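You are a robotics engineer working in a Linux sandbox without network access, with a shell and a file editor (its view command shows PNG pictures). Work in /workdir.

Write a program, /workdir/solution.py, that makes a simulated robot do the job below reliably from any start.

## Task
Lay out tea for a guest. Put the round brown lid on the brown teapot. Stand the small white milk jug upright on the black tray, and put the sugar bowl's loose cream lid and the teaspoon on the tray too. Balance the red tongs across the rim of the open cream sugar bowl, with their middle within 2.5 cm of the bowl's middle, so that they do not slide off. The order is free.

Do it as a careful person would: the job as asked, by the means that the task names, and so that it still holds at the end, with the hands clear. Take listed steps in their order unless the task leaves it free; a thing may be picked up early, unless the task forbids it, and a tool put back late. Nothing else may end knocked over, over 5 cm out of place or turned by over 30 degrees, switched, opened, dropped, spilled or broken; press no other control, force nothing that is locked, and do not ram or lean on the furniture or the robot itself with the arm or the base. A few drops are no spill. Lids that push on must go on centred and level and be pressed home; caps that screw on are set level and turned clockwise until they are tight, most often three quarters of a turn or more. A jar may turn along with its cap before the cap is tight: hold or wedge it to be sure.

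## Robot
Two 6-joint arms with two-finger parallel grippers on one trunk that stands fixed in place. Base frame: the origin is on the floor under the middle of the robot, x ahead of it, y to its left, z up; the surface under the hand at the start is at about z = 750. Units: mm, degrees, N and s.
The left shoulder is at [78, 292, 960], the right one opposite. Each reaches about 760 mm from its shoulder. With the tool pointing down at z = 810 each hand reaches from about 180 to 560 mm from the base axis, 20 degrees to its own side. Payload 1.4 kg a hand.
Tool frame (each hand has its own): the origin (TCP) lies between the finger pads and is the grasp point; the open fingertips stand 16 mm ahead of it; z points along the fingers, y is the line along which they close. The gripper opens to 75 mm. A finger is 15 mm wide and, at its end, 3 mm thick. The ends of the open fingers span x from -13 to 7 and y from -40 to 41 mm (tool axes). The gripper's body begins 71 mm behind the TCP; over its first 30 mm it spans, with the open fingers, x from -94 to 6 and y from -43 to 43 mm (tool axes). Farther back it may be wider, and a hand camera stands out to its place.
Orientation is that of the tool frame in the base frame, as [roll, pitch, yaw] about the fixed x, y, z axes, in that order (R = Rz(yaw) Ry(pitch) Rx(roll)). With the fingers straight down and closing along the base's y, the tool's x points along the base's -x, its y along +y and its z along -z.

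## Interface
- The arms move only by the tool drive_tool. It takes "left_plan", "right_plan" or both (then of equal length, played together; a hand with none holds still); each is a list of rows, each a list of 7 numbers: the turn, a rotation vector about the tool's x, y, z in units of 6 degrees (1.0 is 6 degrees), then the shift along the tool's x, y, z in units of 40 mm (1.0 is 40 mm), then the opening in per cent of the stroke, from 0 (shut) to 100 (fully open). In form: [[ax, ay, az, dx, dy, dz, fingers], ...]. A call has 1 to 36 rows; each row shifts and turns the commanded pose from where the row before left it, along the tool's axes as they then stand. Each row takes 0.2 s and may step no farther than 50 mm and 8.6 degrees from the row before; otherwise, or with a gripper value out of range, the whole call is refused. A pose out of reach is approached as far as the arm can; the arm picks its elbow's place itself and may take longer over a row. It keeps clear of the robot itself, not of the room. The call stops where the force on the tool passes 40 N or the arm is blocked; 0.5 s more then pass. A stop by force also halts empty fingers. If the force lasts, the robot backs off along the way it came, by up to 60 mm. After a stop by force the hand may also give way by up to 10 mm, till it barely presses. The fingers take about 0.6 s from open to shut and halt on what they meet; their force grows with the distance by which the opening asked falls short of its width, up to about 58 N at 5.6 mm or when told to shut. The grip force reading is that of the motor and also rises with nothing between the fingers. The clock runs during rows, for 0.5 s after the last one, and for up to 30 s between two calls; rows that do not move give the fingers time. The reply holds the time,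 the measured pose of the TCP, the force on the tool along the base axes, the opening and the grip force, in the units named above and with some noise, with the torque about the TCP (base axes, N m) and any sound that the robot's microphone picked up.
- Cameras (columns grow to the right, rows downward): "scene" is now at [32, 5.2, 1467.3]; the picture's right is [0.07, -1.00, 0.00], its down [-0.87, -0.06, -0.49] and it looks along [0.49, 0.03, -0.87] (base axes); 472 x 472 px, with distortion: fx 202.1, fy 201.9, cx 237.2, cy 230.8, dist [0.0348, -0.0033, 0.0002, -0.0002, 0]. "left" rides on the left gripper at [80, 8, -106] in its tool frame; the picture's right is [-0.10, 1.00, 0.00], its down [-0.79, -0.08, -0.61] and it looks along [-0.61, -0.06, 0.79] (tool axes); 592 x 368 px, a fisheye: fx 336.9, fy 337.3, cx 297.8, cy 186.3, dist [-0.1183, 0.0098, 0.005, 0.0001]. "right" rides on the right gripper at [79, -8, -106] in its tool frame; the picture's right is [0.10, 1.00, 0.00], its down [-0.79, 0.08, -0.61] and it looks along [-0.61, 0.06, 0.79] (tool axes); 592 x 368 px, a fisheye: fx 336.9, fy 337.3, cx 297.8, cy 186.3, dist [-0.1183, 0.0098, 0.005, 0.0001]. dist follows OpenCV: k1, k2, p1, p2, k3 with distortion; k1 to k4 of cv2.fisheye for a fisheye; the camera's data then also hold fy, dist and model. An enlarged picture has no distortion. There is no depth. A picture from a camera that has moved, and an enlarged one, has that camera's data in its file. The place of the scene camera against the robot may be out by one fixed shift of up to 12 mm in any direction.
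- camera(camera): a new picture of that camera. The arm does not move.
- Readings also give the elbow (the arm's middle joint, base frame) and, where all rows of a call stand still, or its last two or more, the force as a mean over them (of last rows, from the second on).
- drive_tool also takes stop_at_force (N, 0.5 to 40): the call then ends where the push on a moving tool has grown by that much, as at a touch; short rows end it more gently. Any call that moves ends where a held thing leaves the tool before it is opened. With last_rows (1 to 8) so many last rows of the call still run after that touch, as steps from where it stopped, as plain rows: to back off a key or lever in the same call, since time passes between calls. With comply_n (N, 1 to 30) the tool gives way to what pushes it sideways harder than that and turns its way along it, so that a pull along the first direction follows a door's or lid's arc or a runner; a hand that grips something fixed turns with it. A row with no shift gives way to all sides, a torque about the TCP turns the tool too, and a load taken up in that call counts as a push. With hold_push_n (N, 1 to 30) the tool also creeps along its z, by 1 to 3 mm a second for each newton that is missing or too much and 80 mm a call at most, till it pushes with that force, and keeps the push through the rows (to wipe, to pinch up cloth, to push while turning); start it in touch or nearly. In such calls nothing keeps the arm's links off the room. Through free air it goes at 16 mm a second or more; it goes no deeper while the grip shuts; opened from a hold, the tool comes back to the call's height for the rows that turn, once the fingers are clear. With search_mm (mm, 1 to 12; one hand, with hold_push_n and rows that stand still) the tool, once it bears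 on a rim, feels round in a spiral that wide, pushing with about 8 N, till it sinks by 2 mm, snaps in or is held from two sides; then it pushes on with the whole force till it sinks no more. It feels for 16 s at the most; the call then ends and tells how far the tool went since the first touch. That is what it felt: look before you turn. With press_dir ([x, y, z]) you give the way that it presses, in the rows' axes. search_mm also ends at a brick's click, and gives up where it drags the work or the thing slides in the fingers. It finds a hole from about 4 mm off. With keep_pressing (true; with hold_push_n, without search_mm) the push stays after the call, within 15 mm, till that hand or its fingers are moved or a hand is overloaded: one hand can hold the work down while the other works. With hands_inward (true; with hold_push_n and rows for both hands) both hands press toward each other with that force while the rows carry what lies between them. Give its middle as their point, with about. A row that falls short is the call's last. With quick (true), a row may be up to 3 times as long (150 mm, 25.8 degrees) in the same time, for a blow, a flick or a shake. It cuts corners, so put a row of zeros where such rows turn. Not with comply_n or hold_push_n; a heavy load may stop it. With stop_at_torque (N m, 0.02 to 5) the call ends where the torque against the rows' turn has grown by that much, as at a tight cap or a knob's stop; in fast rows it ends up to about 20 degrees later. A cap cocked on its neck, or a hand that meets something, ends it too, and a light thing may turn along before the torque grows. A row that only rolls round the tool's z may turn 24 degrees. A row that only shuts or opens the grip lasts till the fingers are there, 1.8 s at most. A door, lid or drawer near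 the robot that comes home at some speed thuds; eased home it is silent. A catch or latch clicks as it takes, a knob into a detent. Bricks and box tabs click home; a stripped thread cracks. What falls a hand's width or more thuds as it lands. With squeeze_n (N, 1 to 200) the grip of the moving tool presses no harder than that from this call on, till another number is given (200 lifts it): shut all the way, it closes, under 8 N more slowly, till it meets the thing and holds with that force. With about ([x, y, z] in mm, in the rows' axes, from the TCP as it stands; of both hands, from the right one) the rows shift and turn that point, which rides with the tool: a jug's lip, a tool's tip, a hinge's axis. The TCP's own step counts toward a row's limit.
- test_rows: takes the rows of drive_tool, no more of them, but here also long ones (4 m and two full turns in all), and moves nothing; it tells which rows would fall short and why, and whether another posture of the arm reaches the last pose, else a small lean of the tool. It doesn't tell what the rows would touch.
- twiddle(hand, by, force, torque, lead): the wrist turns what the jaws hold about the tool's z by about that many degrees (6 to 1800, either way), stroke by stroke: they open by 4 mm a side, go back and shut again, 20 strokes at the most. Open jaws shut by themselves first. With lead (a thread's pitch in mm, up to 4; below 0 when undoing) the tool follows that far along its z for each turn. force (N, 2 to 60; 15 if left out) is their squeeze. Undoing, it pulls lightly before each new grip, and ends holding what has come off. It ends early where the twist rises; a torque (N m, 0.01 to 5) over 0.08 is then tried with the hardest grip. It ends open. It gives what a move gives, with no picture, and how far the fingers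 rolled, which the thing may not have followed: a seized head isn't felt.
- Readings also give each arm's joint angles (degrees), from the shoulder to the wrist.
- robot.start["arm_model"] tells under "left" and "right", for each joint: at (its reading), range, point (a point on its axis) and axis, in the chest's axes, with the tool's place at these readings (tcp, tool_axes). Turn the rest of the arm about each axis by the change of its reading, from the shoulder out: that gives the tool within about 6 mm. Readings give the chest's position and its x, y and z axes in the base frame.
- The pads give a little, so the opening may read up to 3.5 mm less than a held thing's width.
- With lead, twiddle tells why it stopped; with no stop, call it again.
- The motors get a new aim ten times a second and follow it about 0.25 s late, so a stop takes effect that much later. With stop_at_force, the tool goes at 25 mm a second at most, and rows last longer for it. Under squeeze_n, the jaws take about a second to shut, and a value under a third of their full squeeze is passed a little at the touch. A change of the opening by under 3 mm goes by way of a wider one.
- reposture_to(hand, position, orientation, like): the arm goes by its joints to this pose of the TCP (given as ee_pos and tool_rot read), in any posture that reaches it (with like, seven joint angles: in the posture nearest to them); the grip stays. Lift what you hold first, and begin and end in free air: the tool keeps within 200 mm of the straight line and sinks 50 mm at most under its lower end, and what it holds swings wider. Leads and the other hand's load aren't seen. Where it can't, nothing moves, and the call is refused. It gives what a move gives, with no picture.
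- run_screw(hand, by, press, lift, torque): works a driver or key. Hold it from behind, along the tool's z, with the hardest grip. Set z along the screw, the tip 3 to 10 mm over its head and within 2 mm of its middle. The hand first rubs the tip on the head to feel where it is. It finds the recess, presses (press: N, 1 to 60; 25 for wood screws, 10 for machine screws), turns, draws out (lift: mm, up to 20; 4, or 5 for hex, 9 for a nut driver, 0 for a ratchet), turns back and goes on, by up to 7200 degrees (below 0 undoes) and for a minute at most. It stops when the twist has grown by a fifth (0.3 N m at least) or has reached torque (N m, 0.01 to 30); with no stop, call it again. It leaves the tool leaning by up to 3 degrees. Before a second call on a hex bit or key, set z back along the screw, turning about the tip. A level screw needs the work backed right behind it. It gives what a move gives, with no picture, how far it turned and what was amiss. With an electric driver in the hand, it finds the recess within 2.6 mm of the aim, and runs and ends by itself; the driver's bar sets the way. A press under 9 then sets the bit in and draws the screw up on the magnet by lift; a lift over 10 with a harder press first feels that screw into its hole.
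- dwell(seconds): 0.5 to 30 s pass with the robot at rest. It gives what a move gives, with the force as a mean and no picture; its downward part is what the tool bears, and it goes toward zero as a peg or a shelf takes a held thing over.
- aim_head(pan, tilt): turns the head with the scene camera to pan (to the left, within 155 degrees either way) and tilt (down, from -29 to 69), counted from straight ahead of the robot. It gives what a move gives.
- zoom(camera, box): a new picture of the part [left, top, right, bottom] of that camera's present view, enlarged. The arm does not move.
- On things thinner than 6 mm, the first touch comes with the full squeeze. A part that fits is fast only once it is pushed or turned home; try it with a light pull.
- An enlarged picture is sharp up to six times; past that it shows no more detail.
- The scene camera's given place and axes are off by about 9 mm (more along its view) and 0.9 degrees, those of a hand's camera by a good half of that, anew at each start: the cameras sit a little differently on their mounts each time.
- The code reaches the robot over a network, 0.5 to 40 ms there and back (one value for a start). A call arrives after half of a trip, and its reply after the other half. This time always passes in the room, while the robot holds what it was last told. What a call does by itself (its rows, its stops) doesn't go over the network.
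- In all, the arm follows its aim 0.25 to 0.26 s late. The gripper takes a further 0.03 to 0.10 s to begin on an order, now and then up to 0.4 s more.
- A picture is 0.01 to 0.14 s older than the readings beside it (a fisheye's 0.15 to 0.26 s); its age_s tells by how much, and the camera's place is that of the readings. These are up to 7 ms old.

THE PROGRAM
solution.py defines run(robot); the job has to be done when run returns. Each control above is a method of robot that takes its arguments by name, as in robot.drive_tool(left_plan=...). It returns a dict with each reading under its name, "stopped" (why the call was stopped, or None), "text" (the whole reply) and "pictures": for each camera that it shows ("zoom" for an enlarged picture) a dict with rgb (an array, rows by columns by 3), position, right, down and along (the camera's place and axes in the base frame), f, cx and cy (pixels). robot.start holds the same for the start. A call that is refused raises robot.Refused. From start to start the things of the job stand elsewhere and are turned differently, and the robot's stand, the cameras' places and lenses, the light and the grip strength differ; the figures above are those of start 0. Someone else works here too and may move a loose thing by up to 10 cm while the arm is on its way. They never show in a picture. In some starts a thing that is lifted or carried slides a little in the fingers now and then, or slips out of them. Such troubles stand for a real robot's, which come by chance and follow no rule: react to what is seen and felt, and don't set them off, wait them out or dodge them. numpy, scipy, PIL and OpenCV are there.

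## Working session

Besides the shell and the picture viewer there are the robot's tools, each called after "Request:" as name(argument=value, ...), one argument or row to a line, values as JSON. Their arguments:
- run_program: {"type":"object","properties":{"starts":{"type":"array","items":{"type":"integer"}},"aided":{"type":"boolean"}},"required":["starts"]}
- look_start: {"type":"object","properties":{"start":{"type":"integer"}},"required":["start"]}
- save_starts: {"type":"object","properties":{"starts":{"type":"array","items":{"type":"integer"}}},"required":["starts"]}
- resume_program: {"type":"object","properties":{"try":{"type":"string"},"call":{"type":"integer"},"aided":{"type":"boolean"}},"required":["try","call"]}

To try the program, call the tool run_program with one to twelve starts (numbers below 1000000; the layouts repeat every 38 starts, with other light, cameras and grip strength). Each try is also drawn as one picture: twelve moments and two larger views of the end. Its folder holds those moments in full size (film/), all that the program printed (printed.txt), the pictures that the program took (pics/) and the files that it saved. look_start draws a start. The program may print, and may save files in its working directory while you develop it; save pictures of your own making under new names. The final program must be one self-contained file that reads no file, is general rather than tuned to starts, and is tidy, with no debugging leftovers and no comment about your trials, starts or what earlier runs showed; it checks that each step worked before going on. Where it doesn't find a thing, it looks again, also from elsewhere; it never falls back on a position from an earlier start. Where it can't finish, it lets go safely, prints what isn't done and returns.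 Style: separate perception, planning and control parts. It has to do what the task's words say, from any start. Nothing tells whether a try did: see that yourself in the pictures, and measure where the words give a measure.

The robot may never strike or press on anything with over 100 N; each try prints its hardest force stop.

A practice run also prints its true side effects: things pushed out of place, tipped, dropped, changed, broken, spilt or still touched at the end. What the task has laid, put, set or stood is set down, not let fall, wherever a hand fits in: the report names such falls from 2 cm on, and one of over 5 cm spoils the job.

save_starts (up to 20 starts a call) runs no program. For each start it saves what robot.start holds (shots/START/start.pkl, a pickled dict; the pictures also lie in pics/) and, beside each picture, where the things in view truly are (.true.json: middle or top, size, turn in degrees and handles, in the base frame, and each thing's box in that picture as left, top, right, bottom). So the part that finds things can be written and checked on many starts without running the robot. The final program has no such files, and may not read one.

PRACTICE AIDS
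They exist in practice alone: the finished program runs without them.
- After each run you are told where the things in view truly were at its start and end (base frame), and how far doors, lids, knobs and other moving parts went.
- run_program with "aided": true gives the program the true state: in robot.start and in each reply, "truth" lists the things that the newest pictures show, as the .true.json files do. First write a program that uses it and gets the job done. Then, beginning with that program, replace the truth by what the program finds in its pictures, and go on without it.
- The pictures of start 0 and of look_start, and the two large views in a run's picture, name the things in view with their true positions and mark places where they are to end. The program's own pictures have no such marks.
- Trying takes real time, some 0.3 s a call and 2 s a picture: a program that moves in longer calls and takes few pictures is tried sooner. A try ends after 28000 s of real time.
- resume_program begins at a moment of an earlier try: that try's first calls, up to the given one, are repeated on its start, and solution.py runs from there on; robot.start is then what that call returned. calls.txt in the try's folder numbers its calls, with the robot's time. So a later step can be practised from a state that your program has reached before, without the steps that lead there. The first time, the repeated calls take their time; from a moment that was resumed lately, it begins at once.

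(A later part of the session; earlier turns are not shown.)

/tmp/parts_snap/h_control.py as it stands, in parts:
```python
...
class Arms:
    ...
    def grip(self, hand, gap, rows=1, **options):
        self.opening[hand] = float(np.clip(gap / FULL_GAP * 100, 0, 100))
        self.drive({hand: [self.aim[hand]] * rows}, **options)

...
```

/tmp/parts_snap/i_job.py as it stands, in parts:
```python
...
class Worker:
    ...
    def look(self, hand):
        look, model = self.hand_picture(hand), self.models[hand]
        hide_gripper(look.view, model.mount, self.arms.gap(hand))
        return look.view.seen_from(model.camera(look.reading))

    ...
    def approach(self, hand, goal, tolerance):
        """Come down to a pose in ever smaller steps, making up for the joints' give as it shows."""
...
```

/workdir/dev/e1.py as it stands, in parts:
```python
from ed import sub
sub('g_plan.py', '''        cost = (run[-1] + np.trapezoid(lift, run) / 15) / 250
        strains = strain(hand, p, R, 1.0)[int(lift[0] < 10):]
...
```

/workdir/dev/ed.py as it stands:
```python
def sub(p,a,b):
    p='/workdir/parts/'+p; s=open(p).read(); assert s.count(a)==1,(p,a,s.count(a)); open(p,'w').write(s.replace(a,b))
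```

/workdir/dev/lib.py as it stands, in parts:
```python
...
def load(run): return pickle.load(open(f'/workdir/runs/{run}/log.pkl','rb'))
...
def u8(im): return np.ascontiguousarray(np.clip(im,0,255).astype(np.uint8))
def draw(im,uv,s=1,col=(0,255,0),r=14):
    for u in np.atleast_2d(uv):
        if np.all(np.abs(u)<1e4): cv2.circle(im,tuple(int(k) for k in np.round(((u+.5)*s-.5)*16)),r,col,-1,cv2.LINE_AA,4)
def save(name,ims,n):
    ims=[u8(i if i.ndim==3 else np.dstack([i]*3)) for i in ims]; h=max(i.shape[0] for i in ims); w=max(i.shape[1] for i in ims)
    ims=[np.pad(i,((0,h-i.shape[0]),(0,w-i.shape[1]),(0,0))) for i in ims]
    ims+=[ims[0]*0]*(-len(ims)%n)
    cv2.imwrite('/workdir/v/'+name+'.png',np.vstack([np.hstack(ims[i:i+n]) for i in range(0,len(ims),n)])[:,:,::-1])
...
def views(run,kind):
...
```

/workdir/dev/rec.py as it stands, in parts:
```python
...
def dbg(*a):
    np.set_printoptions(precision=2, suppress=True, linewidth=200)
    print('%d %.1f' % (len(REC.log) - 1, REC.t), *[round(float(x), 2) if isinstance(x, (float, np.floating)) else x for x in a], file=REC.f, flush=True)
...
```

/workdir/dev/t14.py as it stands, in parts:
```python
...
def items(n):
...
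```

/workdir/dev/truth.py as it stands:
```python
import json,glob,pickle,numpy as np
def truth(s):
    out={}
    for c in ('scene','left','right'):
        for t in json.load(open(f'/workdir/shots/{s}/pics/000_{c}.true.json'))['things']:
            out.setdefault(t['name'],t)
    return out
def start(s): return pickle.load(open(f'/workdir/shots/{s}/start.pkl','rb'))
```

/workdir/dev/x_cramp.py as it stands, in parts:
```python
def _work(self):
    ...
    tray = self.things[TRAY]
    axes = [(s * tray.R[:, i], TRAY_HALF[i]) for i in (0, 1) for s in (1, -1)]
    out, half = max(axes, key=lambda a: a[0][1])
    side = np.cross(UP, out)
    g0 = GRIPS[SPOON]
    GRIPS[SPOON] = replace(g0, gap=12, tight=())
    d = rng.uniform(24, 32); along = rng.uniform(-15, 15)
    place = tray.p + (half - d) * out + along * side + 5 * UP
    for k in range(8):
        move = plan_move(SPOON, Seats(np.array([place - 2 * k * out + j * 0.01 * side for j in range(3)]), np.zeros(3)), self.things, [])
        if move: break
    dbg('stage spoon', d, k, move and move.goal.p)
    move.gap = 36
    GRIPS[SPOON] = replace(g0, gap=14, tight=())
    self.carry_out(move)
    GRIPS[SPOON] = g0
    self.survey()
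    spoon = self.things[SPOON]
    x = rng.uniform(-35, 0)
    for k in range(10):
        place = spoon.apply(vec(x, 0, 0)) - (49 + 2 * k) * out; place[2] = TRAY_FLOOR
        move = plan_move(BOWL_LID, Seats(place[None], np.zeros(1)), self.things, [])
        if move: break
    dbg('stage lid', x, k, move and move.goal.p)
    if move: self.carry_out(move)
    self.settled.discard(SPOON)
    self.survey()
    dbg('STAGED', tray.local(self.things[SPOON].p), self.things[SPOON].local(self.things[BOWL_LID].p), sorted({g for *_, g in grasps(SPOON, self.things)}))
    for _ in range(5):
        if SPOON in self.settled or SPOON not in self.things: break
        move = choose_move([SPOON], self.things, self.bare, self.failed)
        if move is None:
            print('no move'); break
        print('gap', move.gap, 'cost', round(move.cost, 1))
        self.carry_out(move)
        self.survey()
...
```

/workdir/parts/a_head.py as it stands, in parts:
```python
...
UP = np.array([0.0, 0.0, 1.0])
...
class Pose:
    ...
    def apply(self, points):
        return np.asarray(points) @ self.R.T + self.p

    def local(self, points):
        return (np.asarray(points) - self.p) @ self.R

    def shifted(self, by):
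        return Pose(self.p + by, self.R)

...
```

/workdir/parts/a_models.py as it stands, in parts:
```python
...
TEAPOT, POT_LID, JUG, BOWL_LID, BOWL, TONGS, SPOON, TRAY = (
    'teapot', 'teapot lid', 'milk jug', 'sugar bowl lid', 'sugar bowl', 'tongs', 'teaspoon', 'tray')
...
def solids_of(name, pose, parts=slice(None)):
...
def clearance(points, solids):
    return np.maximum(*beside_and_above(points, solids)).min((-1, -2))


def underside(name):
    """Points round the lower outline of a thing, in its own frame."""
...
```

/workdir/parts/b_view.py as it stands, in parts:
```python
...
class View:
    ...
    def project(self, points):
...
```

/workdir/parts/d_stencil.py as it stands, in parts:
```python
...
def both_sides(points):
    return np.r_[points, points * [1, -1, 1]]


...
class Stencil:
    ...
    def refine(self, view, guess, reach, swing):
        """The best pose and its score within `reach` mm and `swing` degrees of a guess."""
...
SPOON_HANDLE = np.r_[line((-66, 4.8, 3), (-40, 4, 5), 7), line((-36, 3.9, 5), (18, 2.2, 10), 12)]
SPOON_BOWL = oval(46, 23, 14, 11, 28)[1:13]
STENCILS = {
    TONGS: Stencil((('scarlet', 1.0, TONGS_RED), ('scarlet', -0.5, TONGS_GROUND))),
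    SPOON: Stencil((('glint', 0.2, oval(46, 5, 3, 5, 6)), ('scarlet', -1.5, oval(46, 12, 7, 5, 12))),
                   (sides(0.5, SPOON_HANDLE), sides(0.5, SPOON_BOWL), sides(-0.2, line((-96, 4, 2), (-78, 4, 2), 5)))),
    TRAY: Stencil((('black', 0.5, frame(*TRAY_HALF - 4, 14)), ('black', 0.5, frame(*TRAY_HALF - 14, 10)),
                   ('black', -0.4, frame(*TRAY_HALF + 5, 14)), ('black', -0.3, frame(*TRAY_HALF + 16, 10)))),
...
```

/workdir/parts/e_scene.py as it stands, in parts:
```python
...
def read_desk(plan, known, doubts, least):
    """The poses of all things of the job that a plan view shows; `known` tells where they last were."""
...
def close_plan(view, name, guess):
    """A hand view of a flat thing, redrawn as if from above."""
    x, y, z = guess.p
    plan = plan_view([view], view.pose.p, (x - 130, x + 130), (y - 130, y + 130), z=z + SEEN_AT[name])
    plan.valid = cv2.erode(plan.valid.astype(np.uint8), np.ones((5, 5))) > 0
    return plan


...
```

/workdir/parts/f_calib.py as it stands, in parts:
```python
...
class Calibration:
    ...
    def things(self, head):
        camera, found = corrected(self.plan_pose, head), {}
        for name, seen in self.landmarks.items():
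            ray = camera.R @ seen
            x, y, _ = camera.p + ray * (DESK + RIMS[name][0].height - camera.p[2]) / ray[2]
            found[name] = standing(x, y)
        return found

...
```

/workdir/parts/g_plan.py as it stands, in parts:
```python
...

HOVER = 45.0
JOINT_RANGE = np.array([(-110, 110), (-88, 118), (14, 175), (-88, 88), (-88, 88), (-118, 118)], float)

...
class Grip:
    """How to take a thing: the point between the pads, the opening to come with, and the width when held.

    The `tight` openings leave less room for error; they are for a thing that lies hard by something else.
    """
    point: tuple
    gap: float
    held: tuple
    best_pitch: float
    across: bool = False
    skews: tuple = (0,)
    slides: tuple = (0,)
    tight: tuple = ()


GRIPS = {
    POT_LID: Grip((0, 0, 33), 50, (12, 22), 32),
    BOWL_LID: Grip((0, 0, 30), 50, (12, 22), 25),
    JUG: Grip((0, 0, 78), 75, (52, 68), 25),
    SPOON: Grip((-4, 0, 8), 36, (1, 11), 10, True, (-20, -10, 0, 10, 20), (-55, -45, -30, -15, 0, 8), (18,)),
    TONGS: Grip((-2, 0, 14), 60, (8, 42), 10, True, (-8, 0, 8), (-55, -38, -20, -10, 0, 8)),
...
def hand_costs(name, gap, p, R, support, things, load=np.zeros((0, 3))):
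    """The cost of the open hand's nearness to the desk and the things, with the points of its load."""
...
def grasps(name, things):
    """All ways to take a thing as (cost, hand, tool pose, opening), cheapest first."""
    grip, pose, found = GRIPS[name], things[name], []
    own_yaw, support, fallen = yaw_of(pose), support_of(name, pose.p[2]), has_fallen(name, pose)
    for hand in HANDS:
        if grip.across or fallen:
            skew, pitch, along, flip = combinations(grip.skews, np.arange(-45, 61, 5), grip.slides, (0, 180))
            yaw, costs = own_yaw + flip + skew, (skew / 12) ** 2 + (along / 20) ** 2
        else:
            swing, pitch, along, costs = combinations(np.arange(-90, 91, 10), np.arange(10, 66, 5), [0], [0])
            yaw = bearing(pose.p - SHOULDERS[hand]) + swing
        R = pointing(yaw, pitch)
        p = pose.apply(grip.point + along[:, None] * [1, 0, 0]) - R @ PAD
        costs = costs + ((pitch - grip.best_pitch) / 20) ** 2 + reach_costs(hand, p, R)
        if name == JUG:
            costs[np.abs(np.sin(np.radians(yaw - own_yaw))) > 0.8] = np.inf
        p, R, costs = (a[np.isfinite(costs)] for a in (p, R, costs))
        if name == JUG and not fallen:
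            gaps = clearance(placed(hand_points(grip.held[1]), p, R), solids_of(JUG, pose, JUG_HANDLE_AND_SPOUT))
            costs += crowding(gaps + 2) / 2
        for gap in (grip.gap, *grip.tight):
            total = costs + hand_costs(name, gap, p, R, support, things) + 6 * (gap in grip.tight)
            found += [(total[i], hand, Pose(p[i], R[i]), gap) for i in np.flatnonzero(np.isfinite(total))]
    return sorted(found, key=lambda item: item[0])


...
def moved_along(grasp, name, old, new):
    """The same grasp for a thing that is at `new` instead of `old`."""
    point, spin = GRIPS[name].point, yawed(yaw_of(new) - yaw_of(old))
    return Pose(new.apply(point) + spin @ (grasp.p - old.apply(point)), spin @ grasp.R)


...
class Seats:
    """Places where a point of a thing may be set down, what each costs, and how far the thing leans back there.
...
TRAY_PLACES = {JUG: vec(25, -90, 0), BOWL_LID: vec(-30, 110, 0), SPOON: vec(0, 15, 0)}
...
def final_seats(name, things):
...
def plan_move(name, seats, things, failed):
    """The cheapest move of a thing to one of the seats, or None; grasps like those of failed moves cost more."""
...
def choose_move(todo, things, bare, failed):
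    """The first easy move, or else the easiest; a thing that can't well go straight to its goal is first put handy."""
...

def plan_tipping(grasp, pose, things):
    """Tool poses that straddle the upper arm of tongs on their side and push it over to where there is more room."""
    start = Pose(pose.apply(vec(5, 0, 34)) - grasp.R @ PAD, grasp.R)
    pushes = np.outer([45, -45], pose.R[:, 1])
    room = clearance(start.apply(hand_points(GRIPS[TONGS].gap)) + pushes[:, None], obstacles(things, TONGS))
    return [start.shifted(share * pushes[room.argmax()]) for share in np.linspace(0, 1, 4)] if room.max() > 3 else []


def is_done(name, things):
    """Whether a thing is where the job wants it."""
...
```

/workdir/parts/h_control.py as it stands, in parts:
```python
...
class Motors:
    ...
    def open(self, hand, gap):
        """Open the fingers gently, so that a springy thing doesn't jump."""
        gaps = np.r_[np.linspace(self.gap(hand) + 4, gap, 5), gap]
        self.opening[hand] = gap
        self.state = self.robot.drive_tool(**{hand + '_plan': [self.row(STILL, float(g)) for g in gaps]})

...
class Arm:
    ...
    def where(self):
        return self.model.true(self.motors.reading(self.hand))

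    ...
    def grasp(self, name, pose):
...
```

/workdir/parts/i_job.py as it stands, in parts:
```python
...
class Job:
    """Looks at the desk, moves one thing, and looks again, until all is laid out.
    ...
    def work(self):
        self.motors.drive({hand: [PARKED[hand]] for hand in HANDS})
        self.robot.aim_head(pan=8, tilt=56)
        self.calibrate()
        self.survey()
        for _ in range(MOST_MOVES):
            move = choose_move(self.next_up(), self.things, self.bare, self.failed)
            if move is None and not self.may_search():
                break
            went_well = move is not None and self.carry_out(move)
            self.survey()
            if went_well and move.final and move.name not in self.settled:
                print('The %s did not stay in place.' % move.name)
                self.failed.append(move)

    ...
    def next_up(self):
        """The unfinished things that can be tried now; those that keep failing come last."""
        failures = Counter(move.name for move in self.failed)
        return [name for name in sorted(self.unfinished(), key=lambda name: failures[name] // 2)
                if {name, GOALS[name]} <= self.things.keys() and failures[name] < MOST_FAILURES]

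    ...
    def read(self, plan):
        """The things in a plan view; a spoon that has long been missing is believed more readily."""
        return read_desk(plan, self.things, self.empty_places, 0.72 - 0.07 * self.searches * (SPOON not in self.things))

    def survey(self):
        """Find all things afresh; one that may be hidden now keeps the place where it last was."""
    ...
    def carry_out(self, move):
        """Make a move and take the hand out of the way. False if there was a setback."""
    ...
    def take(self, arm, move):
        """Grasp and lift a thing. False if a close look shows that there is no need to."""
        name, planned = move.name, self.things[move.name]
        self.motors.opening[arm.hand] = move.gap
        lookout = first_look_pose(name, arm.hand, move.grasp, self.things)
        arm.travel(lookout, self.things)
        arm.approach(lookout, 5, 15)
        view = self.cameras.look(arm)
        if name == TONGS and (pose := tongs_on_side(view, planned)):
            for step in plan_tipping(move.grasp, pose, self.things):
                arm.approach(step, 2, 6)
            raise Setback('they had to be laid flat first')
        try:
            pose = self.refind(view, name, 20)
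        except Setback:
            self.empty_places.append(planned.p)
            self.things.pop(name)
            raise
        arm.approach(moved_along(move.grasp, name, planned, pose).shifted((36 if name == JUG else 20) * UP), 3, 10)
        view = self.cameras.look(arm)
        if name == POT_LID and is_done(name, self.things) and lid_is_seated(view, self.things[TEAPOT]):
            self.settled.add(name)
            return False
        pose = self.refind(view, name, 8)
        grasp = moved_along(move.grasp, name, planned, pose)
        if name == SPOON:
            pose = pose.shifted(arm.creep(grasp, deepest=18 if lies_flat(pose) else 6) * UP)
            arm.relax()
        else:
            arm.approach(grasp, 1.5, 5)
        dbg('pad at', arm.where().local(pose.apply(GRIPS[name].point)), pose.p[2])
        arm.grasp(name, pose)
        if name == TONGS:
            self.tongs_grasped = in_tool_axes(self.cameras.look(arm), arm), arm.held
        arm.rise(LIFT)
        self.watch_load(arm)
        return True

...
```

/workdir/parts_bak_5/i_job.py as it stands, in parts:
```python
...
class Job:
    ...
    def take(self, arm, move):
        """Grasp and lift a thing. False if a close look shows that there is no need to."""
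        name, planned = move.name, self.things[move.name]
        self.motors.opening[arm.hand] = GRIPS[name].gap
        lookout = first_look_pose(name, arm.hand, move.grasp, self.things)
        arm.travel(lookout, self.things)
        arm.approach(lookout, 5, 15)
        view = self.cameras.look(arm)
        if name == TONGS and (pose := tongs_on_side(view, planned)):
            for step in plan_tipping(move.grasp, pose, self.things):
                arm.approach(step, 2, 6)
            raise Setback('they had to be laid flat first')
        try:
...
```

```bash
cd /workdir; grep -h "stage\|STAGED" runs/058*/dbg.txt; grep -A45 STAGED runs/058_start1046/dbg.txt | cut -c1-170 | head -40; cd dev; cat > t113.py <<'EOF'
from lib import *
for s in (1030,1033,1041):
    O=pickle.load(open(f'/workdir/runs/058_start{s}/views.pkl','rb'))
    o=list(views(f'058_start{s}','plan'))[-1]; th=o['things']; th.update(read_desk(o['view'],th,[],0.72))
    rest={n:p for n,p in th.items() if n!=BOWL_LID}
    print(s,th[TRAY].local(th[SPOON].p),len(grasps(SPOON,th)),[(round(c,1),g) for c,_,_,g in grasps(SPOON,rest)[:1]],clearance(th[SPOON].apply(underside(SPOON)),solids_of(BOWL_LID,th[BOWL_LID])))
    m=plan_move(BOWL_LID,final_seats(BOWL_LID,th),th,[]); th[BOWL_LID]=m.goal
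    print('  lid to',m.cost,clearance(th[SPOON].apply(underside(SPOON)),solids_of(BOWL_LID,th[BOWL_LID])),[(round(c,1),g) for c,_,_,g in grasps(SPOON,th)[:1]])
EOF
python3 t113.py
```

```text
40 34.6 stage spoon 26.1 0 [ 392.76 -104.96  755.  ]
107 101.6 stage lid -12.77 0 [ 409.2  -151.75  755.  ]
169 165.2 STAGED [137.33 -16.6    5.  ] [-5.69 48.18  0.  ] []
40 33.6 stage spoon 29.75 0 [ 310.21 -124.3   755.  ]
104 96.4 stage lid -8.84 0 [ 305.77 -172.95  755.  ]
167 160.6 STAGED [132.03  12.01   5.  ] [-10.14 -41.37   0.  ] []
50 49.9 stage spoon 31.9 0 [ 314.59 -131.44  755.  ]
91 97.6 stage lid -31.38 9 None
100 97.6 STAGED [ 260.43 -103.12    0.  ] [  44.76 -133.52    0.  ] [18, 36]
40 36.2 stage spoon 28.93 0 [399.75 -86.93 755.  ]
65 67.2 stage lid -3.52 9 None
74 67.2 STAGED [248.22 -19.03   0.  ] [ 66.52 134.95   0.  ] [18, 36]
40 35.5 stage spoon 27.7 0 [404.95 -91.3  755.  ]
105 102.6 stage lid -16.96 0 [ 386.9  -135.23  755.  ]
166 165.8 STAGED [136.15  13.94   5.  ] [ -7.72 -46.47   0.  ] []
40 34.8 stage spoon 30.66 0 [428.16 -94.3  755.  ]
105 99.9 stage lid -30.03 0 [ 394.76 -140.46  755.  ]
131 129.8 STAGED [132.46  -9.67   5.  ] [ 70.58 216.12  -5.  ] [18]
131 129.8 STAGED [132.46  -9.67   5.  ] [ 70.58 216.12  -5.  ] [18]
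131 129.8 MOVE teaspoon right 14.34 True 18 10.0 [426.97 -92.26 772.85] [ 415.29 -204.22  755.  ]
132 141.5     nudge [  1.41   2.36 -70.77] [-1.01 -2.14  1.28] 15.0 [-6.3, -3.4, -0.9]
133 142.4     nudge [ -1.89  -0.34 -59.67] [ 1.31 -1.09  5.18] 15.0 [4.0, 2.7, 1.2]
134 143.3     nudge [ -0.19   0.36 -44.07] [ 0.93 -1.56  4.58] 15.0 [0.4, -0.1, 1.6]
135 144.2     nudge [ -0.79  -0.54 -29.07] [ 1.67 -0.91  4.58] 15.0 [0.0, -0.1, 2.1]
136 145.2     nudge [ -0.39  -1.14 -13.67] [1.82 0.07 4.18] 10.94 [2.1, 0.2, 1.8]
139 146.9   locate teaspoon 0.55 [ 2.67 -2.89  0.  ] -1.07
139 146.9     nudge [  3.9   -3.1  -27.39] [ 0.6  -0.04  3.62] 10.0 [0.7, 0.0, 1.8]
140 147.7     nudge [  1.8   -2.3  -17.29] [-0.04  1.33  3.52] 10.0 [-3.1, -1.3, 1.3]
141 148.5     nudge [ 0.6  -0.8  -6.99] [-0.1   1.44  3.22] 5.59 [-5.5, -3.6, 1.1]
144 150.3   locate teaspoon 0.41 [-2.   -1.56  0.  ] -1.43
144 150.3     nudge [ -3.16  -0.7  -22.58] [1.38 0.31 4.2 ] 4.0 [0.2, -0.3, 1.0]
145 151.2     nudge [ -1.96  -0.3  -17.28] [2.39 0.4  2.9 ] 4.0 [3.1, 2.6, 0.4]
146 151.9     nudge [ -0.16   0.4  -14.08] [ 1.97 -0.09  3.7 ] 4.0 [2.2, 1.8, -0.1]
147 152.6     nudge [ 0.24 -0.2  -9.78] [1.68 0.23 3.4 ] 4.0 [-0.2, 0.1, 3.3]
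148 153.3     nudge [ 0.14 -0.   -5.28] [1.62 0.18 2.9 ] 4.0 [-0.5, 0.2, 0.7]
149 154.1     nudge [ 0.74  0.1  -1.78] [0.92 0.08 3.4 ] 4.0 [-2.1, -0.8, 1.2]
150 154.8     nudge [ 0.14 -0.2   1.92] [1.01 0.31 3.7 ] 4.0 [-0.2, -0.2, 0.9]
151 155.5     nudge [-0.06 -0.2   2.52] [1.11 0.45 7.1 ] 4.0 [1.0, -0.5, 4.2]
153 156.9 pad at [7.56 0.62 9.17] 752.31
154 158.6 gap 4.7
154 158.6     nudge [-0.05 -0.03 24.22] [-0.3 -0.4  0.5] -7.0 [0.9, 0.6, 0.3]
155 159.4     nudge [ 0.15  0.07 23.52] [-0.47 -0.48 -5.8 ] -7.0 [3.1, 2.5, -3.2]
156 160.1     nudge [ 4.85  2.47 21.32] [ -5.27  -2.93 -10.6 ] -7.0 [-1.0, -0.2, -2.5]
157 160.8     nudge [ 0.55  0.27 13.62] [-4.37 -2.46 -9.9 ] -7.0 [-2.5, -1.5, -2.7]
158 161.5     nudge [-2.15 -1.03  5.12] [-2.05 -1.36 -8.4 ] -4.1 [1.4, 0.7, -2.4]
162 164.0 carry 0.62 [ 415.29 -204.22  755.  ] 5.15
165 170.6   tray 9 9
165 170.6   tray 1 1
165 170.6   tray 0 0
165 170.6   tray 4 4
165 170.6     nudge [  1.73   1.24 -32.4 ] [-1.68 -1.22 -6.04] 4.0 [4.2, 2.3, -0.6]
166 171.3     nudge [  0.33   0.54 -32.1 ] [-1.49 -1.39 -2.34] 4.0 [0.5, 0.0, -0.4]
167 172.1     nudge [ -1.47  -1.26 -29.2 ] [ 0.08  0.04 -1.24] 4.0 [2.3, 1.1, -0.4]
168 172.8     nudge [ -1.47  -1.06 -27.9 ] [1.11 0.72 1.46] 4.0 [0.3, 0.4, 0.2]
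169 173.5     nudge [ -1.87  -0.56 -25.3 ] [2.53 0.96 2.86] 4.0 [-0.7, 0.6, 1.4]
170 174.2     nudge [  0.63   0.74 -20.7 ] [1.34 0.06 2.26] 4.0 [0.5, 0.0, 0.5]
171 174.9     nudge [  0.33   0.64 -17.1 ] [ 1.2  -0.36  2.66] 4.0 [0.0, 0.1, 0.5]
172 175.7     nudge [ -0.47   0.44 -12.8 ] [ 1.77 -0.6   2.36] 4.0 [-4.0, 0.5, 2.3]
1030 [137.77 -16.58   5.  ] 0 [(np.float64(18.7), 18)] 4.0561676
  lid to 1.077784651196501 21.942226 [(np.float64(18.7), 18)]
1033 [132.03  12.01   5.  ] 0 [(np.float64(13.8), 18)] -3.1063995
  lid to 0.9289833557448575 28.142471 [(np.float64(13.8), 18)]
1041 [134.59  13.9    5.  ] 0 [(np.float64(16.4), 18)] 2.130745
  lid to 0.9486886417319234 32.065865 [(np.float64(16.4), 18)]
```

```bash
cd /workdir/dev; grep -h "locate teaspoon" ../runs/058*/dbg.txt; cat > t114.py <<'EOF'
from lib import *
ims=[]
for o in views('058_start1046','hand'):
    if o['i'] in (139,144):
        v=o['view']; im=u8(v.rgb*np.where(v.valid,1.8,0.9)[...,None]); ims.append(im)
        g=o['things'][SPOON]; pl=close_plan(v,SPOON,g); pose,sc=STENCILS[SPOON].refine(pl,g,20,3); print(sc,pose.p)
        im=u8(cv2.resize(pl.rgb*np.where(pl.valid,1.8,0.5)[...,None],None,fx=1.4,fy=1.4)); draw(im,pl.project(pose.apply(both_sides(np.r_[SPOON_HANDLE,SPOON_BOWL]))),1.4,r=10); ims.append(im)
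save('a',ims,2)
EOF
python3 t114.py
```

```text
48 54.9   locate teaspoon 0.74 [-4.22  1.11  0.  ] -0.36
53 58.3   locate teaspoon 0.9 [-1.11  1.78  0.  ] 0.71
48 52.8   locate teaspoon 0.55 [ 1.78 -0.44  0.  ] -0.36
53 56.1   locate teaspoon 0.59 [-1.33 -0.44  0.  ] 0.57
58 72.5   locate teaspoon 0.97 [-1.33 -4.67  0.  ] -0.36
63 75.8   locate teaspoon 0.97 [0.22 0.22 0.  ] 0.43
108 124.6   locate teaspoon 0.66 [1.78 0.67 0.  ] 0.71
113 127.8   locate teaspoon 0.64 [-0.22  2.44  0.  ] -0.86
48 56.5   locate teaspoon 0.22 [19.78 16.    0.  ] 5.0
82 93.2   locate teaspoon 0.77 [-3.11 -0.89  0.  ] 0.36
87 96.5   locate teaspoon 0.73 [-0.44  0.    0.  ] 0.29
48 56.5   locate teaspoon 0.68 [-4.   -0.89  0.  ] 0.0
53 59.9   locate teaspoon 0.72 [-2.    1.11  0.  ] 0.29
48 54.9   locate teaspoon 0.74 [0.   1.11 0.  ] 0.71
53 58.2   locate teaspoon 0.72 [4.22 0.   0.  ] -1.0
139 146.9   locate teaspoon 0.55 [ 2.67 -2.89  0.  ] -1.07
144 150.3   locate teaspoon 0.41 [-2.   -1.56  0.  ] -1.43
0.5449852133020958 [427.38 -95.07 755.  ]
0.5794898596776048 [409.16 -72.41 755.  ]
```

View /workdir/v/a.png

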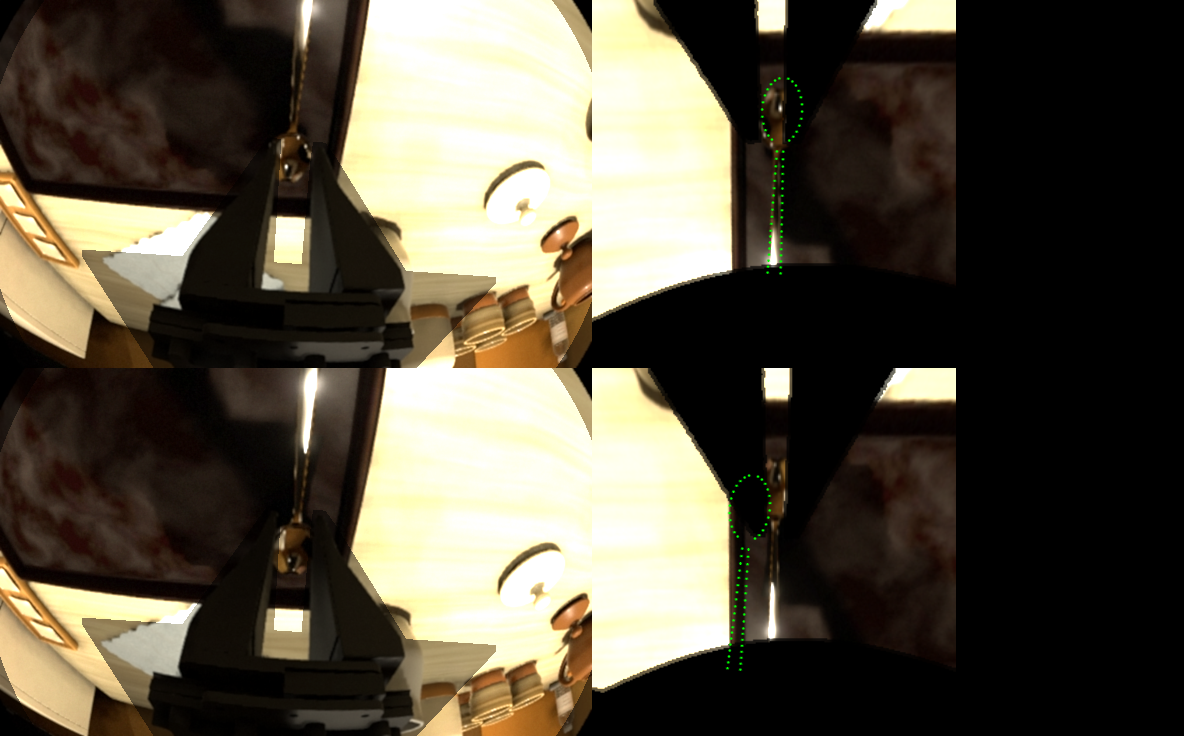

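```bash
cd /workdir/dev; python3 - <<'EOF'
from ed import sub
sub('g_plan.py', '''HOVER = 45.0
''', '''HOVER, HIGH_LOOK = 45.0, 36.0
''')
sub('g_plan.py', '''    The `tight` openings leave less room for error; they are for a thing that lies hard by something else.
''', '''    For a thing that lies hard by something else, the fingers narrow to a `tight` opening after their last look.
''')
sub('g_plan.py', '''            total = costs + hand_costs(name, gap, p, R, support, things) + 6 * (gap in grip.tight)
''', '''            total = costs + hand_costs(name, gap, p, R, support, things)
            if gap in grip.tight:
                total += 6 + hand_costs(name, grip.gap, p + HIGH_LOOK * UP, R, support, things)
''')
sub('g_plan.py', '''def plan_tipping(''', '''def in_the_way(todo, things):
    """The things set on the tray that are so near to one that is yet to be moved as to keep the fingers from it."""
    return [other for other in TRAY_PLACES if other not in todo and is_done(other, things) and any(
        clearance(things[name].apply(underside(name)), solids_of(other, things[other])) < 18 for name in todo)]


def plan_tipping(''')
sub('i_job.py', '''            move = choose_move(self.next_up(), self.things, self.bare, self.failed)
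''', '''            todo = self.next_up()
            move = (choose_move(todo, self.things, self.bare, self.failed)
                    or choose_move(in_the_way(todo, self.things), self.things, self.bare, self.failed))
''')
sub('i_job.py', "self.motors.opening[arm.hand] = move.gap\n        lookout", "self.motors.opening[arm.hand] = GRIPS[name].gap\n        lookout")
sub('i_job.py', '''        arm.approach(moved_along(move.grasp, name, planned, pose).shifted((36 if name == JUG else 20) * UP), 3, 10)
''', '''        height = HIGH_LOOK if name == JUG or move.gap in GRIPS[name].tight else 20
        arm.approach(moved_along(move.grasp, name, planned, pose).shifted(height * UP), 3, 10)
''')
sub('i_job.py', '''        grasp = moved_along(move.grasp, name, planned, pose)
        if name == SPOON:''', '''        grasp = moved_along(move.grasp, name, planned, pose)
        self.motors.opening[arm.hand] = move.gap
        if name == SPOON:''')
sub('i_job.py', '''        arm.grasp(name, pose)
''', '''        arm.grasp(name, pose)
        self.settled.discard(name)
''')
EOF
cd /workdir; python3 - <<'EOF'
s=open('dev/x_cramp.py').read()
a=s.index("    for k in range(8):"); b=s.index("    spoon = self.things[SPOON]")
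s=s[:a]+'''    for attempt in range(3):
        for k in range(8):
            move = plan_move(SPOON, Seats(np.array([place - 2 * k * out + j * 0.01 * side for j in range(3)]), np.zeros(3)), self.things, [])
            if move: break
        dbg('stage spoon', d, k, move and move.goal.p)
        move.gap = 36
        _take = self.take
        def take(arm, move):
            GRIPS[SPOON] = g0
            r = _take(arm, move)
            GRIPS[SPOON] = arm.grip = replace(g0, gap=14, tight=())
            return r
        self.take = take
        ok = self.carry_out(move)
        del self.take
        GRIPS[SPOON] = replace(g0, gap=12, tight=())
        self.survey()
        if ok: break
    GRIPS[SPOON] = g0
'''+s[b:]
s=s.replace("x = rng.uniform(-35, 0)","x = rng.uniform(-50, 15)")
a=s.index("    for _ in range(5):")
s=s[:a]+'''    for _ in range(6):
        todo = [n for n in self.next_up() if n in (SPOON, BOWL_LID)]
        move = (choose_move(todo, self.things, self.bare, self.failed) or choose_move(in_the_way(todo, self.things), self.things, self.bare, self.failed))
        if move is None: break
        print(move.name, 'gap', move.gap, 'cost', round(move.cost, 1))
        self.carry_out(move)
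        self.survey()
Job.work = _work
TASKS = {n: n for n in TASKS}
'''
open('dev/x_cramp.py','w').write(s)
EOF
./build.sh dev/x_cramp.py; awk 'length>120' parts/* | grep -v dbg
```

```text
(no output)
```

Request:
run_program(
  starts=[1040,1030,1033,1036,1041,1045,1047,1049],
)

```text
start 1040: the program ran to its end; ended at 225 s after 230 calls; force stops 0; side effects: none; picture: runs/059_start1040/film.png
truly, at the start (base frame, mm): teapot lid middle [617.0, 255.0, 770.0], turned -20.0 degrees; teapot middle [633.0, 432.0, 797.0], turned 86.0 degrees; milk jug middle [572.0, -1.0, 800.0], turned -7.0 degrees; tea tray top [410.0, -220.0, 755.0], turned -90.0 degrees; sugar bowl lid middle [520.0, 143.0, 768.0], turned -76.0 degrees; teaspoon middle [369.0, -4.0, 757.0], turned -18.0 degrees; tongs middle [389.0, 379.0, 765.0], turned -90.0 degrees; sugar bowl middle [357.0, 185.0, 782.0], turned -68.0 degrees; leather tray middle [410.0, -220.0, 761.0], turned -90.0 degrees; top desk drawer middle [459.0, 130.0, 613.0], slid to 0.0 (shut 0.0, open 360.0)
truly, at the end (base frame, mm): teapot lid middle [617.0, 255.0, 770.0], turned -20.0 degrees; teapot middle [633.0, 432.0, 797.0], turned 86.0 degrees; milk jug middle [572.0, -1.0, 800.0], turned -7.0 degrees; tea tray top [410.0, -220.0, 755.0], turned -90.0 degrees; sugar bowl lid middle [393.0, -141.0, 773.0], turned -119.0 degrees; teaspoon middle [426.0, -224.0, 762.0], turned 32.0 degrees; tongs middle [389.0, 379.0, 765.0], turned -90.0 degrees; sugar bowl middle [357.0, 185.0, 782.0], turned -68.0 degrees; leather tray middle [410.0, -220.0, 761.0], turned -90.0 degrees; tea bag middle [547.0, -460.0, 760.0]
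truly, parts that move: top desk drawer slides from 0 (shut) to 360 (open) mm: 0 at the start, 0 to 0 on the way, 0 at the end; kettle lid turns from 0 (shut) to 80 (open) degrees: 0 at the start, 0 to 0 on the way, 0 at the end; kettle switch turns from 0 (shut) to 14 (open) degrees: 0 at the start, 0 to 0 on the way, 0 at the end; desk light switch rocker turns from -7 (shut) to 7 (open) degrees: 7 at the start, 7 to 7 on the way, 7 at the end; kettle lid button slides from 0 (shut) to 3 (open) mm: -0 at the start, -0 to -0 on the way, -0 at the end; middle desk drawer slides from 0 (shut) to 360 (open) mm: 0 at the start, 0 to 0 on the way, 0 at the end
teaspoon gap 18 cost 20.6
Not done: teapot lid; milk jug; tongs.

start 1030: the program ran to its end; ended at 261 s after 267 calls; force stops 0; side effects: none; picture: runs/059_start1030/film.png
truly, at the start (base frame, mm): teapot lid middle [543.0, 207.0, 770.0], turned -59.0 degrees; teapot middle [583.0, 436.0, 797.0], turned -60.0 degrees; milk jug middle [558.0, -10.0, 800.0], turned 0.0 degrees; tea tray top [377.0, -231.0, 755.0], turned -92.0 degrees; sugar bowl lid middle [579.0, 92.0, 768.0], turned -21.0 degrees; teaspoon middle [397.0, 38.0, 757.0], turned 168.0 degrees; tongs middle [384.0, 453.0, 765.0], turned -90.0 degrees; sugar bowl middle [327.0, 227.0, 782.0], turned -96.0 degrees; leather tray middle [377.0, -231.0, 761.0], turned -92.0 degrees; top desk drawer middle [459.0, 130.0, 613.0], slid to 0.0 (shut 0.0, open 360.0)
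truly, at the end (base frame, mm): teapot lid middle [543.0, 207.0, 770.0], turned -59.0 degrees; teapot middle [583.0, 436.0, 797.0], turned -60.0 degrees; milk jug middle [558.0, -10.0, 800.0], turned 0.0 degrees; tea tray top [377.0, -231.0, 755.0], turned -92.0 degrees; sugar bowl lid middle [385.0, -215.0, 773.0], turned -65.0 degrees; teaspoon middle [344.0, -131.0, 762.0], turned 171.0 degrees; tongs middle [384.0, 453.0, 765.0], turned -90.0 degrees; sugar bowl middle [327.0, 227.0, 782.0], turned -96.0 degrees; leather tray middle [377.0, -231.0, 761.0], turned -92.0 degrees; tea bag middle [547.0, -460.0, 760.0]
truly, parts that move: top desk drawer slides from 0 (shut) to 360 (open) mm: 0 at the start, 0 to 0 on the way, 0 at the end; kettle lid turns from 0 (shut) to 80 (open) degrees: 0 at the start, 0 to 0 on the way, 0 at the end; kettle switch turns from 0 (shut) to 14 (open) degrees: 0 at the start, 0 to 0 on the way, 0 at the end; desk light switch rocker turns from -7 (shut) to 7 (open) degrees: 7 at the start, 7 to 7 on the way, 7 at the end; kettle lid button slides from 0 (shut) to 3 (open) mm: -0 at the start, -0 to -0 on the way, -0 at the end; middle desk drawer slides from 0 (shut) to 360 (open) mm: 0 at the start, 0 to 0 on the way, 0 at the end
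teaspoon gap 18 cost 19.6
Moving the teaspoon: the hand camera does not find the teaspoon.
teaspoon gap 18 cost 18.1
Not done: teapot lid; milk jug; tongs.

start 1033: the program ran to its end; ended at 226 s after 229 calls; force stops 0; side effects: none; picture: runs/059_start1033/film.png
truly, at the start (base frame, mm): teapot lid middle [502.0, 160.0, 770.0], turned -60.0 degrees; teapot middle [590.0, 328.0, 797.0], turned -176.0 degrees; milk jug middle [586.0, -112.0, 800.0], turned 93.0 degrees; tea tray top [350.0, -253.0, 755.0], turned -82.0 degrees; sugar bowl lid middle [623.0, 120.0, 768.0], turned 124.0 degrees; teaspoon middle [314.0, -35.0, 757.0], turned -2.0 degrees; tongs middle [343.0, 251.0, 765.0], turned -90.0 degrees; sugar bowl middle [292.0, 64.0, 782.0], turned 113.0 degrees; leather tray middle [350.0, -253.0, 761.0], turned -82.0 degrees; top desk drawer middle [459.0, 30.0, 613.0], slid to 0.0 (shut 0.0, open 360.0)
truly, at the end (base frame, mm): teapot lid middle [502.0, 160.0, 770.0], turned -60.0 degrees; teapot middle [590.0, 328.0, 797.0], turned -176.0 degrees; milk jug middle [586.0, -112.0, 800.0], turned 93.0 degrees; tea tray top [350.0, -253.0, 755.0], turned -82.0 degrees; sugar bowl lid middle [319.0, -193.0, 773.0], turned 89.0 degrees; teaspoon middle [338.0, -117.0, 762.0], turned 4.0 degrees; tongs middle [343.0, 251.0, 765.0], turned -90.0 degrees; sugar bowl middle [292.0, 64.0, 782.0], turned 113.0 degrees; leather tray middle [350.0, -253.0, 761.0], turned -82.0 degrees; tea bag middle [547.0, -560.0, 760.0]
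truly, parts that move: top desk drawer slides from 0 (shut) to 360 (open) mm: 0 at the start, 0 to 0 on the way, 0 at the end; kettle lid button slides from 0 (shut) to 3 (open) mm: -0 at the start, -0 to -0 on the way, -0 at the end; kettle lid turns from 0 (shut) to 80 (open) degrees: 0 at the start, 0 to 0 on the way, 0 at the end; kettle switch turns from 0 (shut) to 14 (open) degrees: 0 at the start, 0 to 0 on the way, 0 at the end; desk light switch rocker turns from -7 (shut) to 7 (open) degrees: 7 at the start, 7 to 7 on the way, 7 at the end; middle desk drawer slides from 0 (shut) to 360 (open) mm: 0 at the start, 0 to 0 on the way, 0 at the end
sugar bowl lid gap 50 cost 0.8
Not done: teapot lid; teaspoon; milk jug; tongs.

start 1036: the program ran to its end; ended at 244 s after 240 calls; force stops 0; side effects: none; picture: runs/059_start1036/film.png
truly, at the start (base frame, mm): teapot lid middle [576.0, 179.0, 770.0], turned 115.0 degrees; teapot middle [577.0, 350.0, 797.0], turned 0.0 degrees; milk jug middle [538.0, -68.0, 800.0], turned 94.0 degrees; tea tray top [332.0, -256.0, 755.0], turned 97.0 degrees; sugar bowl lid middle [535.0, 68.0, 768.0], turned -79.0 degrees; teaspoon middle [404.0, 21.0, 757.0], turned 93.0 degrees; tongs middle [379.0, 464.0, 765.0], turned -90.0 degrees; sugar bowl middle [312.0, 206.0, 782.0], turned 9.0 degrees; leather tray middle [332.0, -256.0, 761.0], turned 97.0 degrees; top desk drawer middle [409.0, 80.0, 613.0], slid to 0.0 (shut 0.0, open 360.0); stoneware cup middle [719.0, 187.0, 785.0], turned 111.0 degrees; stoneware cup middle [719.0, 275.0, 785.0], turned 44.0 degrees
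truly, at the end (base frame, mm): teapot lid middle [576.0, 179.0, 770.0], turned 115.0 degrees; teapot middle [577.0, 350.0, 797.0], turned 0.0 degrees; milk jug middle [538.0, -68.0, 800.0], turned 94.0 degrees; tea tray top [332.0, -256.0, 755.0], turned 97.0 degrees; sugar bowl lid middle [310.0, -199.0, 773.0], turned -106.0 degrees; teaspoon middle [307.0, -122.0, 762.0], turned 5.0 degrees; tongs middle [379.0, 464.0, 765.0], turned -90.0 degrees; sugar bowl middle [312.0, 206.0, 782.0], turned 9.0 degrees; leather tray middle [332.0, -256.0, 761.0], turned 97.0 degrees; tea bag middle [497.0, -510.0, 760.0]; tea bag middle [560.0, -508.0, 760.0]; bamboo dish middle [560.0, -508.0, 757.0], turned -89.0 degrees; mobile phone middle [563.0, 579.0, 755.0], turned -84.0 degrees
truly, parts that move: top desk drawer slides from 0 (shut) to 360 (open) mm: 0 at the start, 0 to 0 on the way, 0 at the end; kettle lid turns from 0 (shut) to 80 (open) degrees: 0 at the start, 0 to 0 on the way, 0 at the end; kettle switch turns from 0 (shut) to 14 (open) degrees: 0 at the start, 0 to 0 on the way, 0 at the end; kettle lid button slides from 0 (shut) to 3 (open) mm: -0 at the start, -0 to -0 on the way, -0 at the end; desk light switch rocker turns from -7 (shut) to 7 (open) degrees: 7 at the start, 7 to 7 on the way, 7 at the end; middle desk drawer slides from 0 (shut) to 360 (open) mm: 0 at the start, 0 to 0 on the way, 0 at the end
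sugar bowl lid gap 50 cost 0.7
Not done: teapot lid; teaspoon; milk jug; tongs.

start 1041: the program ran to its end; ended at 326 s after 325 calls; force stops 0; side effects: none; picture: runs/059_start1041/film.png
truly, at the start (base frame, mm): teapot lid middle [665.0, 198.0, 770.0], turned -1.0 degrees; teapot middle [582.0, 364.0, 797.0], turned 24.0 degrees; milk jug middle [676.0, 44.0, 800.0], turned -58.0 degrees; tea tray top [404.0, -222.0, 755.0], turned -92.0 degrees; sugar bowl lid middle [548.0, 103.0, 768.0], turned -5.0 degrees; teaspoon middle [372.0, -6.0, 757.0], turned 9.0 degrees; tongs middle [411.0, 440.0, 765.0], turned -90.0 degrees; sugar bowl middle [355.0, 156.0, 782.0], turned -51.0 degrees; leather tray middle [404.0, -222.0, 761.0], turned -92.0 degrees
truly, at the end (base frame, mm): teapot lid middle [665.0, 198.0, 770.0], turned -1.0 degrees; teapot middle [582.0, 364.0, 797.0], turned 24.0 degrees; milk jug middle [676.0, 44.0, 800.0], turned -58.0 degrees; tea tray top [404.0, -223.0, 755.0], turned -92.0 degrees; sugar bowl lid middle [374.0, -159.0, 773.0], turned -10.0 degrees; teaspoon middle [412.0, -239.0, 762.0], turned -14.0 degrees; tongs middle [411.0, 440.0, 765.0], turned -90.0 degrees; sugar bowl middle [355.0, 156.0, 782.0], turned -51.0 degrees; leather tray middle [404.0, -223.0, 761.0], turned -92.0 degrees; tea bag middle [597.0, -510.0, 760.0]
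truly, parts that move: top desk drawer slides from 0 (shut) to 360 (open) mm: 0 at the start, 0 to 0 on the way, 0 at the end; kettle lid turns from 0 (shut) to 80 (open) degrees: 0 at the start, 0 to 0 on the way, 0 at the end; kettle switch turns from 0 (shut) to 14 (open) degrees: 0 at the start, 0 to 0 on the way, 0 at the end; desk light switch rocker turns from -7 (shut) to 7 (open) degrees: 7 at the start, 7 to 7 on the way, 7 at the end; kettle lid button slides from 0 (shut) to 3 (open) mm: -0 at the start, -0 to -0 on the way, -0 at the end; middle desk drawer slides from 0 (shut) to 360 (open) mm: 0 at the start, 0 to 0 on the way, 0 at the end
Moving the teaspoon: the hand camera does not find the teaspoon.
sugar bowl lid gap 50 cost 0.9
teaspoon gap 18 cost 20.8
Not done: teapot lid; milk jug; tongs.

start 1045: the program ran to its end; ended at 319 s after 316 calls; force stops 0; side effects: none; picture: runs/059_start1045/film.png
truly, at the start (base frame, mm): teapot lid middle [532.0, 199.0, 770.0], turned -72.0 degrees; teapot middle [562.0, 456.0, 797.0], turned -94.0 degrees; milk jug middle [508.0, -10.0, 800.0], turned 0.0 degrees; tea tray top [360.0, -220.0, 755.0], turned -90.0 degrees; sugar bowl lid middle [555.0, 95.0, 768.0], turned 177.0 degrees; teaspoon middle [227.0, 86.0, 757.0], turned 111.0 degrees; tongs middle [403.0, 393.0, 765.0], turned -90.0 degrees; sugar bowl middle [310.0, 332.0, 782.0], turned -161.0 degrees; leather tray middle [360.0, -220.0, 761.0], turned -90.0 degrees; top desk drawer middle [409.0, 130.0, 613.0], slid to 0.0 (shut 0.0, open 360.0)
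truly, at the end (base frame, mm): teapot lid middle [532.0, 199.0, 770.0], turned -72.0 degrees; teapot middle [562.0, 456.0, 797.0], turned -94.0 degrees; milk jug middle [508.0, -10.0, 800.0], turned 0.0 degrees; tea tray top [361.0, -221.0, 755.0], turned -90.0 degrees; sugar bowl lid middle [305.0, -194.0, 773.0], turned 159.0 degrees; teaspoon middle [379.0, -219.0, 762.0], turned 40.0 degrees; tongs middle [403.0, 393.0, 765.0], turned -90.0 degrees; sugar bowl middle [310.0, 332.0, 782.0], turned -161.0 degrees; tea bag middle [497.0, -460.0, 760.0]; leather tray middle [361.0, -221.0, 761.0], turned -90.0 degrees; tea bag middle [560.0, -458.0, 760.0]; bamboo dish middle [560.0, -458.0, 757.0], turned -89.0 degrees; mobile phone middle [563.0, 629.0, 755.0], turned -84.0 degrees
truly, parts that move: top desk drawer slides from 0 (shut) to 360 (open) mm: 0 at the start, 0 to 0 on the way, 0 at the end; kettle lid turns from 0 (shut) to 80 (open) degrees: 0 at the start, 0 to 0 on the way, 0 at the end; kettle switch turns from 0 (shut) to 14 (open) degrees: 0 at the start, 0 to 0 on the way, 0 at the end; kettle lid button slides from 0 (shut) to 3 (open) mm: -0 at the start, -0 to -0 on the way, -0 at the end; desk light switch rocker turns from -7 (shut) to 7 (open) degrees: 7 at the start, 7 to 7 on the way, 7 at the end; middle desk drawer slides from 0 (shut) to 360 (open) mm: 0 at the start, 0 to 0 on the way, 0 at the end
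Moving the teaspoon: the right hand met something.
Moving the teaspoon: the right hand met something.
teaspoon gap 18 cost 24.5
Not done: teapot lid; milk jug; tongs.

start 1047: the program ran to its end; ended at 228 s after 237 calls; force stops 0; side effects: none; picture: runs/059_start1047/film.png
truly, at the start (base frame, mm): teapot lid middle [522.0, 122.0, 770.0], turned -20.0 degrees; teapot middle [641.0, 298.0, 797.0], turned 91.0 degrees; milk jug middle [558.0, -110.0, 800.0], turned 0.0 degrees; tea tray top [410.0, -320.0, 755.0], turned -90.0 degrees; sugar bowl lid middle [634.0, 5.0, 768.0], turned -54.0 degrees; teaspoon middle [392.0, -20.0, 757.0], turned 168.0 degrees; tongs middle [414.0, 349.0, 765.0], turned -90.0 degrees; sugar bowl middle [381.0, 79.0, 782.0], turned -161.0 degrees; leather tray middle [410.0, -320.0, 761.0], turned -90.0 degrees; top desk drawer middle [459.0, 30.0, 613.0], slid to 0.0 (shut 0.0, open 360.0)
truly, at the end (base frame, mm): teapot lid middle [522.0, 122.0, 770.0], turned -20.0 degrees; teapot middle [641.0, 298.0, 797.0], turned 91.0 degrees; milk jug middle [558.0, -110.0, 800.0], turned 0.0 degrees; tea tray top [410.0, -320.0, 755.0], turned -90.0 degrees; sugar bowl lid middle [427.0, -229.0, 773.0], turned -102.0 degrees; teaspoon middle [403.0, -315.0, 762.0], turned 175.0 degrees; tongs middle [414.0, 349.0, 765.0], turned -90.0 degrees; sugar bowl middle [381.0, 79.0, 782.0], turned -161.0 degrees; leather tray middle [410.0, -320.0, 761.0], turned -90.0 degrees; tea bag middle [547.0, -560.0, 760.0]
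truly, parts that move: top desk drawer slides from 0 (shut) to 360 (open) mm: 0 at the start, 0 to 0 on the way, 0 at the end; kettle lid turns from 0 (shut) to 80 (open) degrees: 0 at the start, 0 to 0 on the way, 0 at the end; kettle switch turns from 0 (shut) to 14 (open) degrees: 0 at the start, 0 to 0 on the way, 0 at the end; desk light switch rocker turns from -7 (shut) to 7 (open) degrees: 7 at the start, 7 to 7 on the way, 7 at the end; kettle lid button slides from 0 (shut) to 3 (open) mm: -0 at the start, -0 to -0 on the way, -0 at the end; middle desk drawer slides from 0 (shut) to 360 (open) mm: 0 at the start, 0 to 0 on the way, 0 at the end
teaspoon gap 18 cost 21.1
Not done: teapot lid; milk jug; tongs.

start 1049: the program ran to its end; ended at 235 s after 236 calls; force stops 0; side effects: none; picture: runs/059_start1049/film.png
truly, at the start (base frame, mm): teapot lid middle [622.0, 204.0, 770.0], turned -22.0 degrees; teapot middle [618.0, 395.0, 797.0], turned -99.0 degrees; milk jug middle [558.0, -60.0, 800.0], turned 0.0 degrees; tea tray top [410.0, -270.0, 755.0], turned -90.0 degrees; sugar bowl lid middle [555.0, 46.0, 768.0], turned -10.0 degrees; teaspoon middle [296.0, 54.0, 757.0], turned 114.0 degrees; tongs middle [450.0, 293.0, 765.0], turned -90.0 degrees; sugar bowl middle [295.0, 300.0, 782.0], turned 36.0 degrees; leather tray middle [410.0, -270.0, 761.0], turned -90.0 degrees; top desk drawer middle [459.0, 80.0, 613.0], slid to 0.0 (shut 0.0, open 360.0)
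truly, at the end (base frame, mm): teapot lid middle [622.0, 204.0, 770.0], turned -22.0 degrees; teapot middle [618.0, 395.0, 797.0], turned -99.0 degrees; milk jug middle [558.0, -60.0, 800.0], turned 0.0 degrees; tea tray top [410.0, -270.0, 755.0], turned -90.0 degrees; sugar bowl lid middle [410.0, -188.0, 773.0], turned -30.0 degrees; teaspoon middle [401.0, -278.0, 762.0], turned -16.0 degrees; tongs middle [450.0, 293.0, 765.0], turned -90.0 degrees; sugar bowl middle [295.0, 300.0, 782.0], turned 36.0 degrees; leather tray middle [410.0, -270.0, 761.0], turned -90.0 degrees; tea bag middle [547.0, -510.0, 760.0]
truly, parts that move: top desk drawer slides from 0 (shut) to 360 (open) mm: 0 at the start, 0 to 0 on the way, 0 at the end; kettle lid turns from 0 (shut) to 80 (open) degrees: 0 at the start, 0 to 0 on the way, 0 at the end; kettle switch turns from 0 (shut) to 14 (open) degrees: 0 at the start, 0 to 0 on the way, 0 at the end; kettle lid button slides from 0 (shut) to 3 (open) mm: -0 at the start, -0 to -0 on the way, -0 at the end; desk light switch rocker turns from -7 (shut) to 7 (open) degrees: 7 at the start, 7 to 7 on the way, 7 at the end; middle desk drawer slides from 0 (shut) to 360 (open) mm: 0 at the start, 0 to 0 on the way, 0 at the end
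teaspoon gap 18 cost 23.6
Not done: teapot lid; milk jug; tongs.
```

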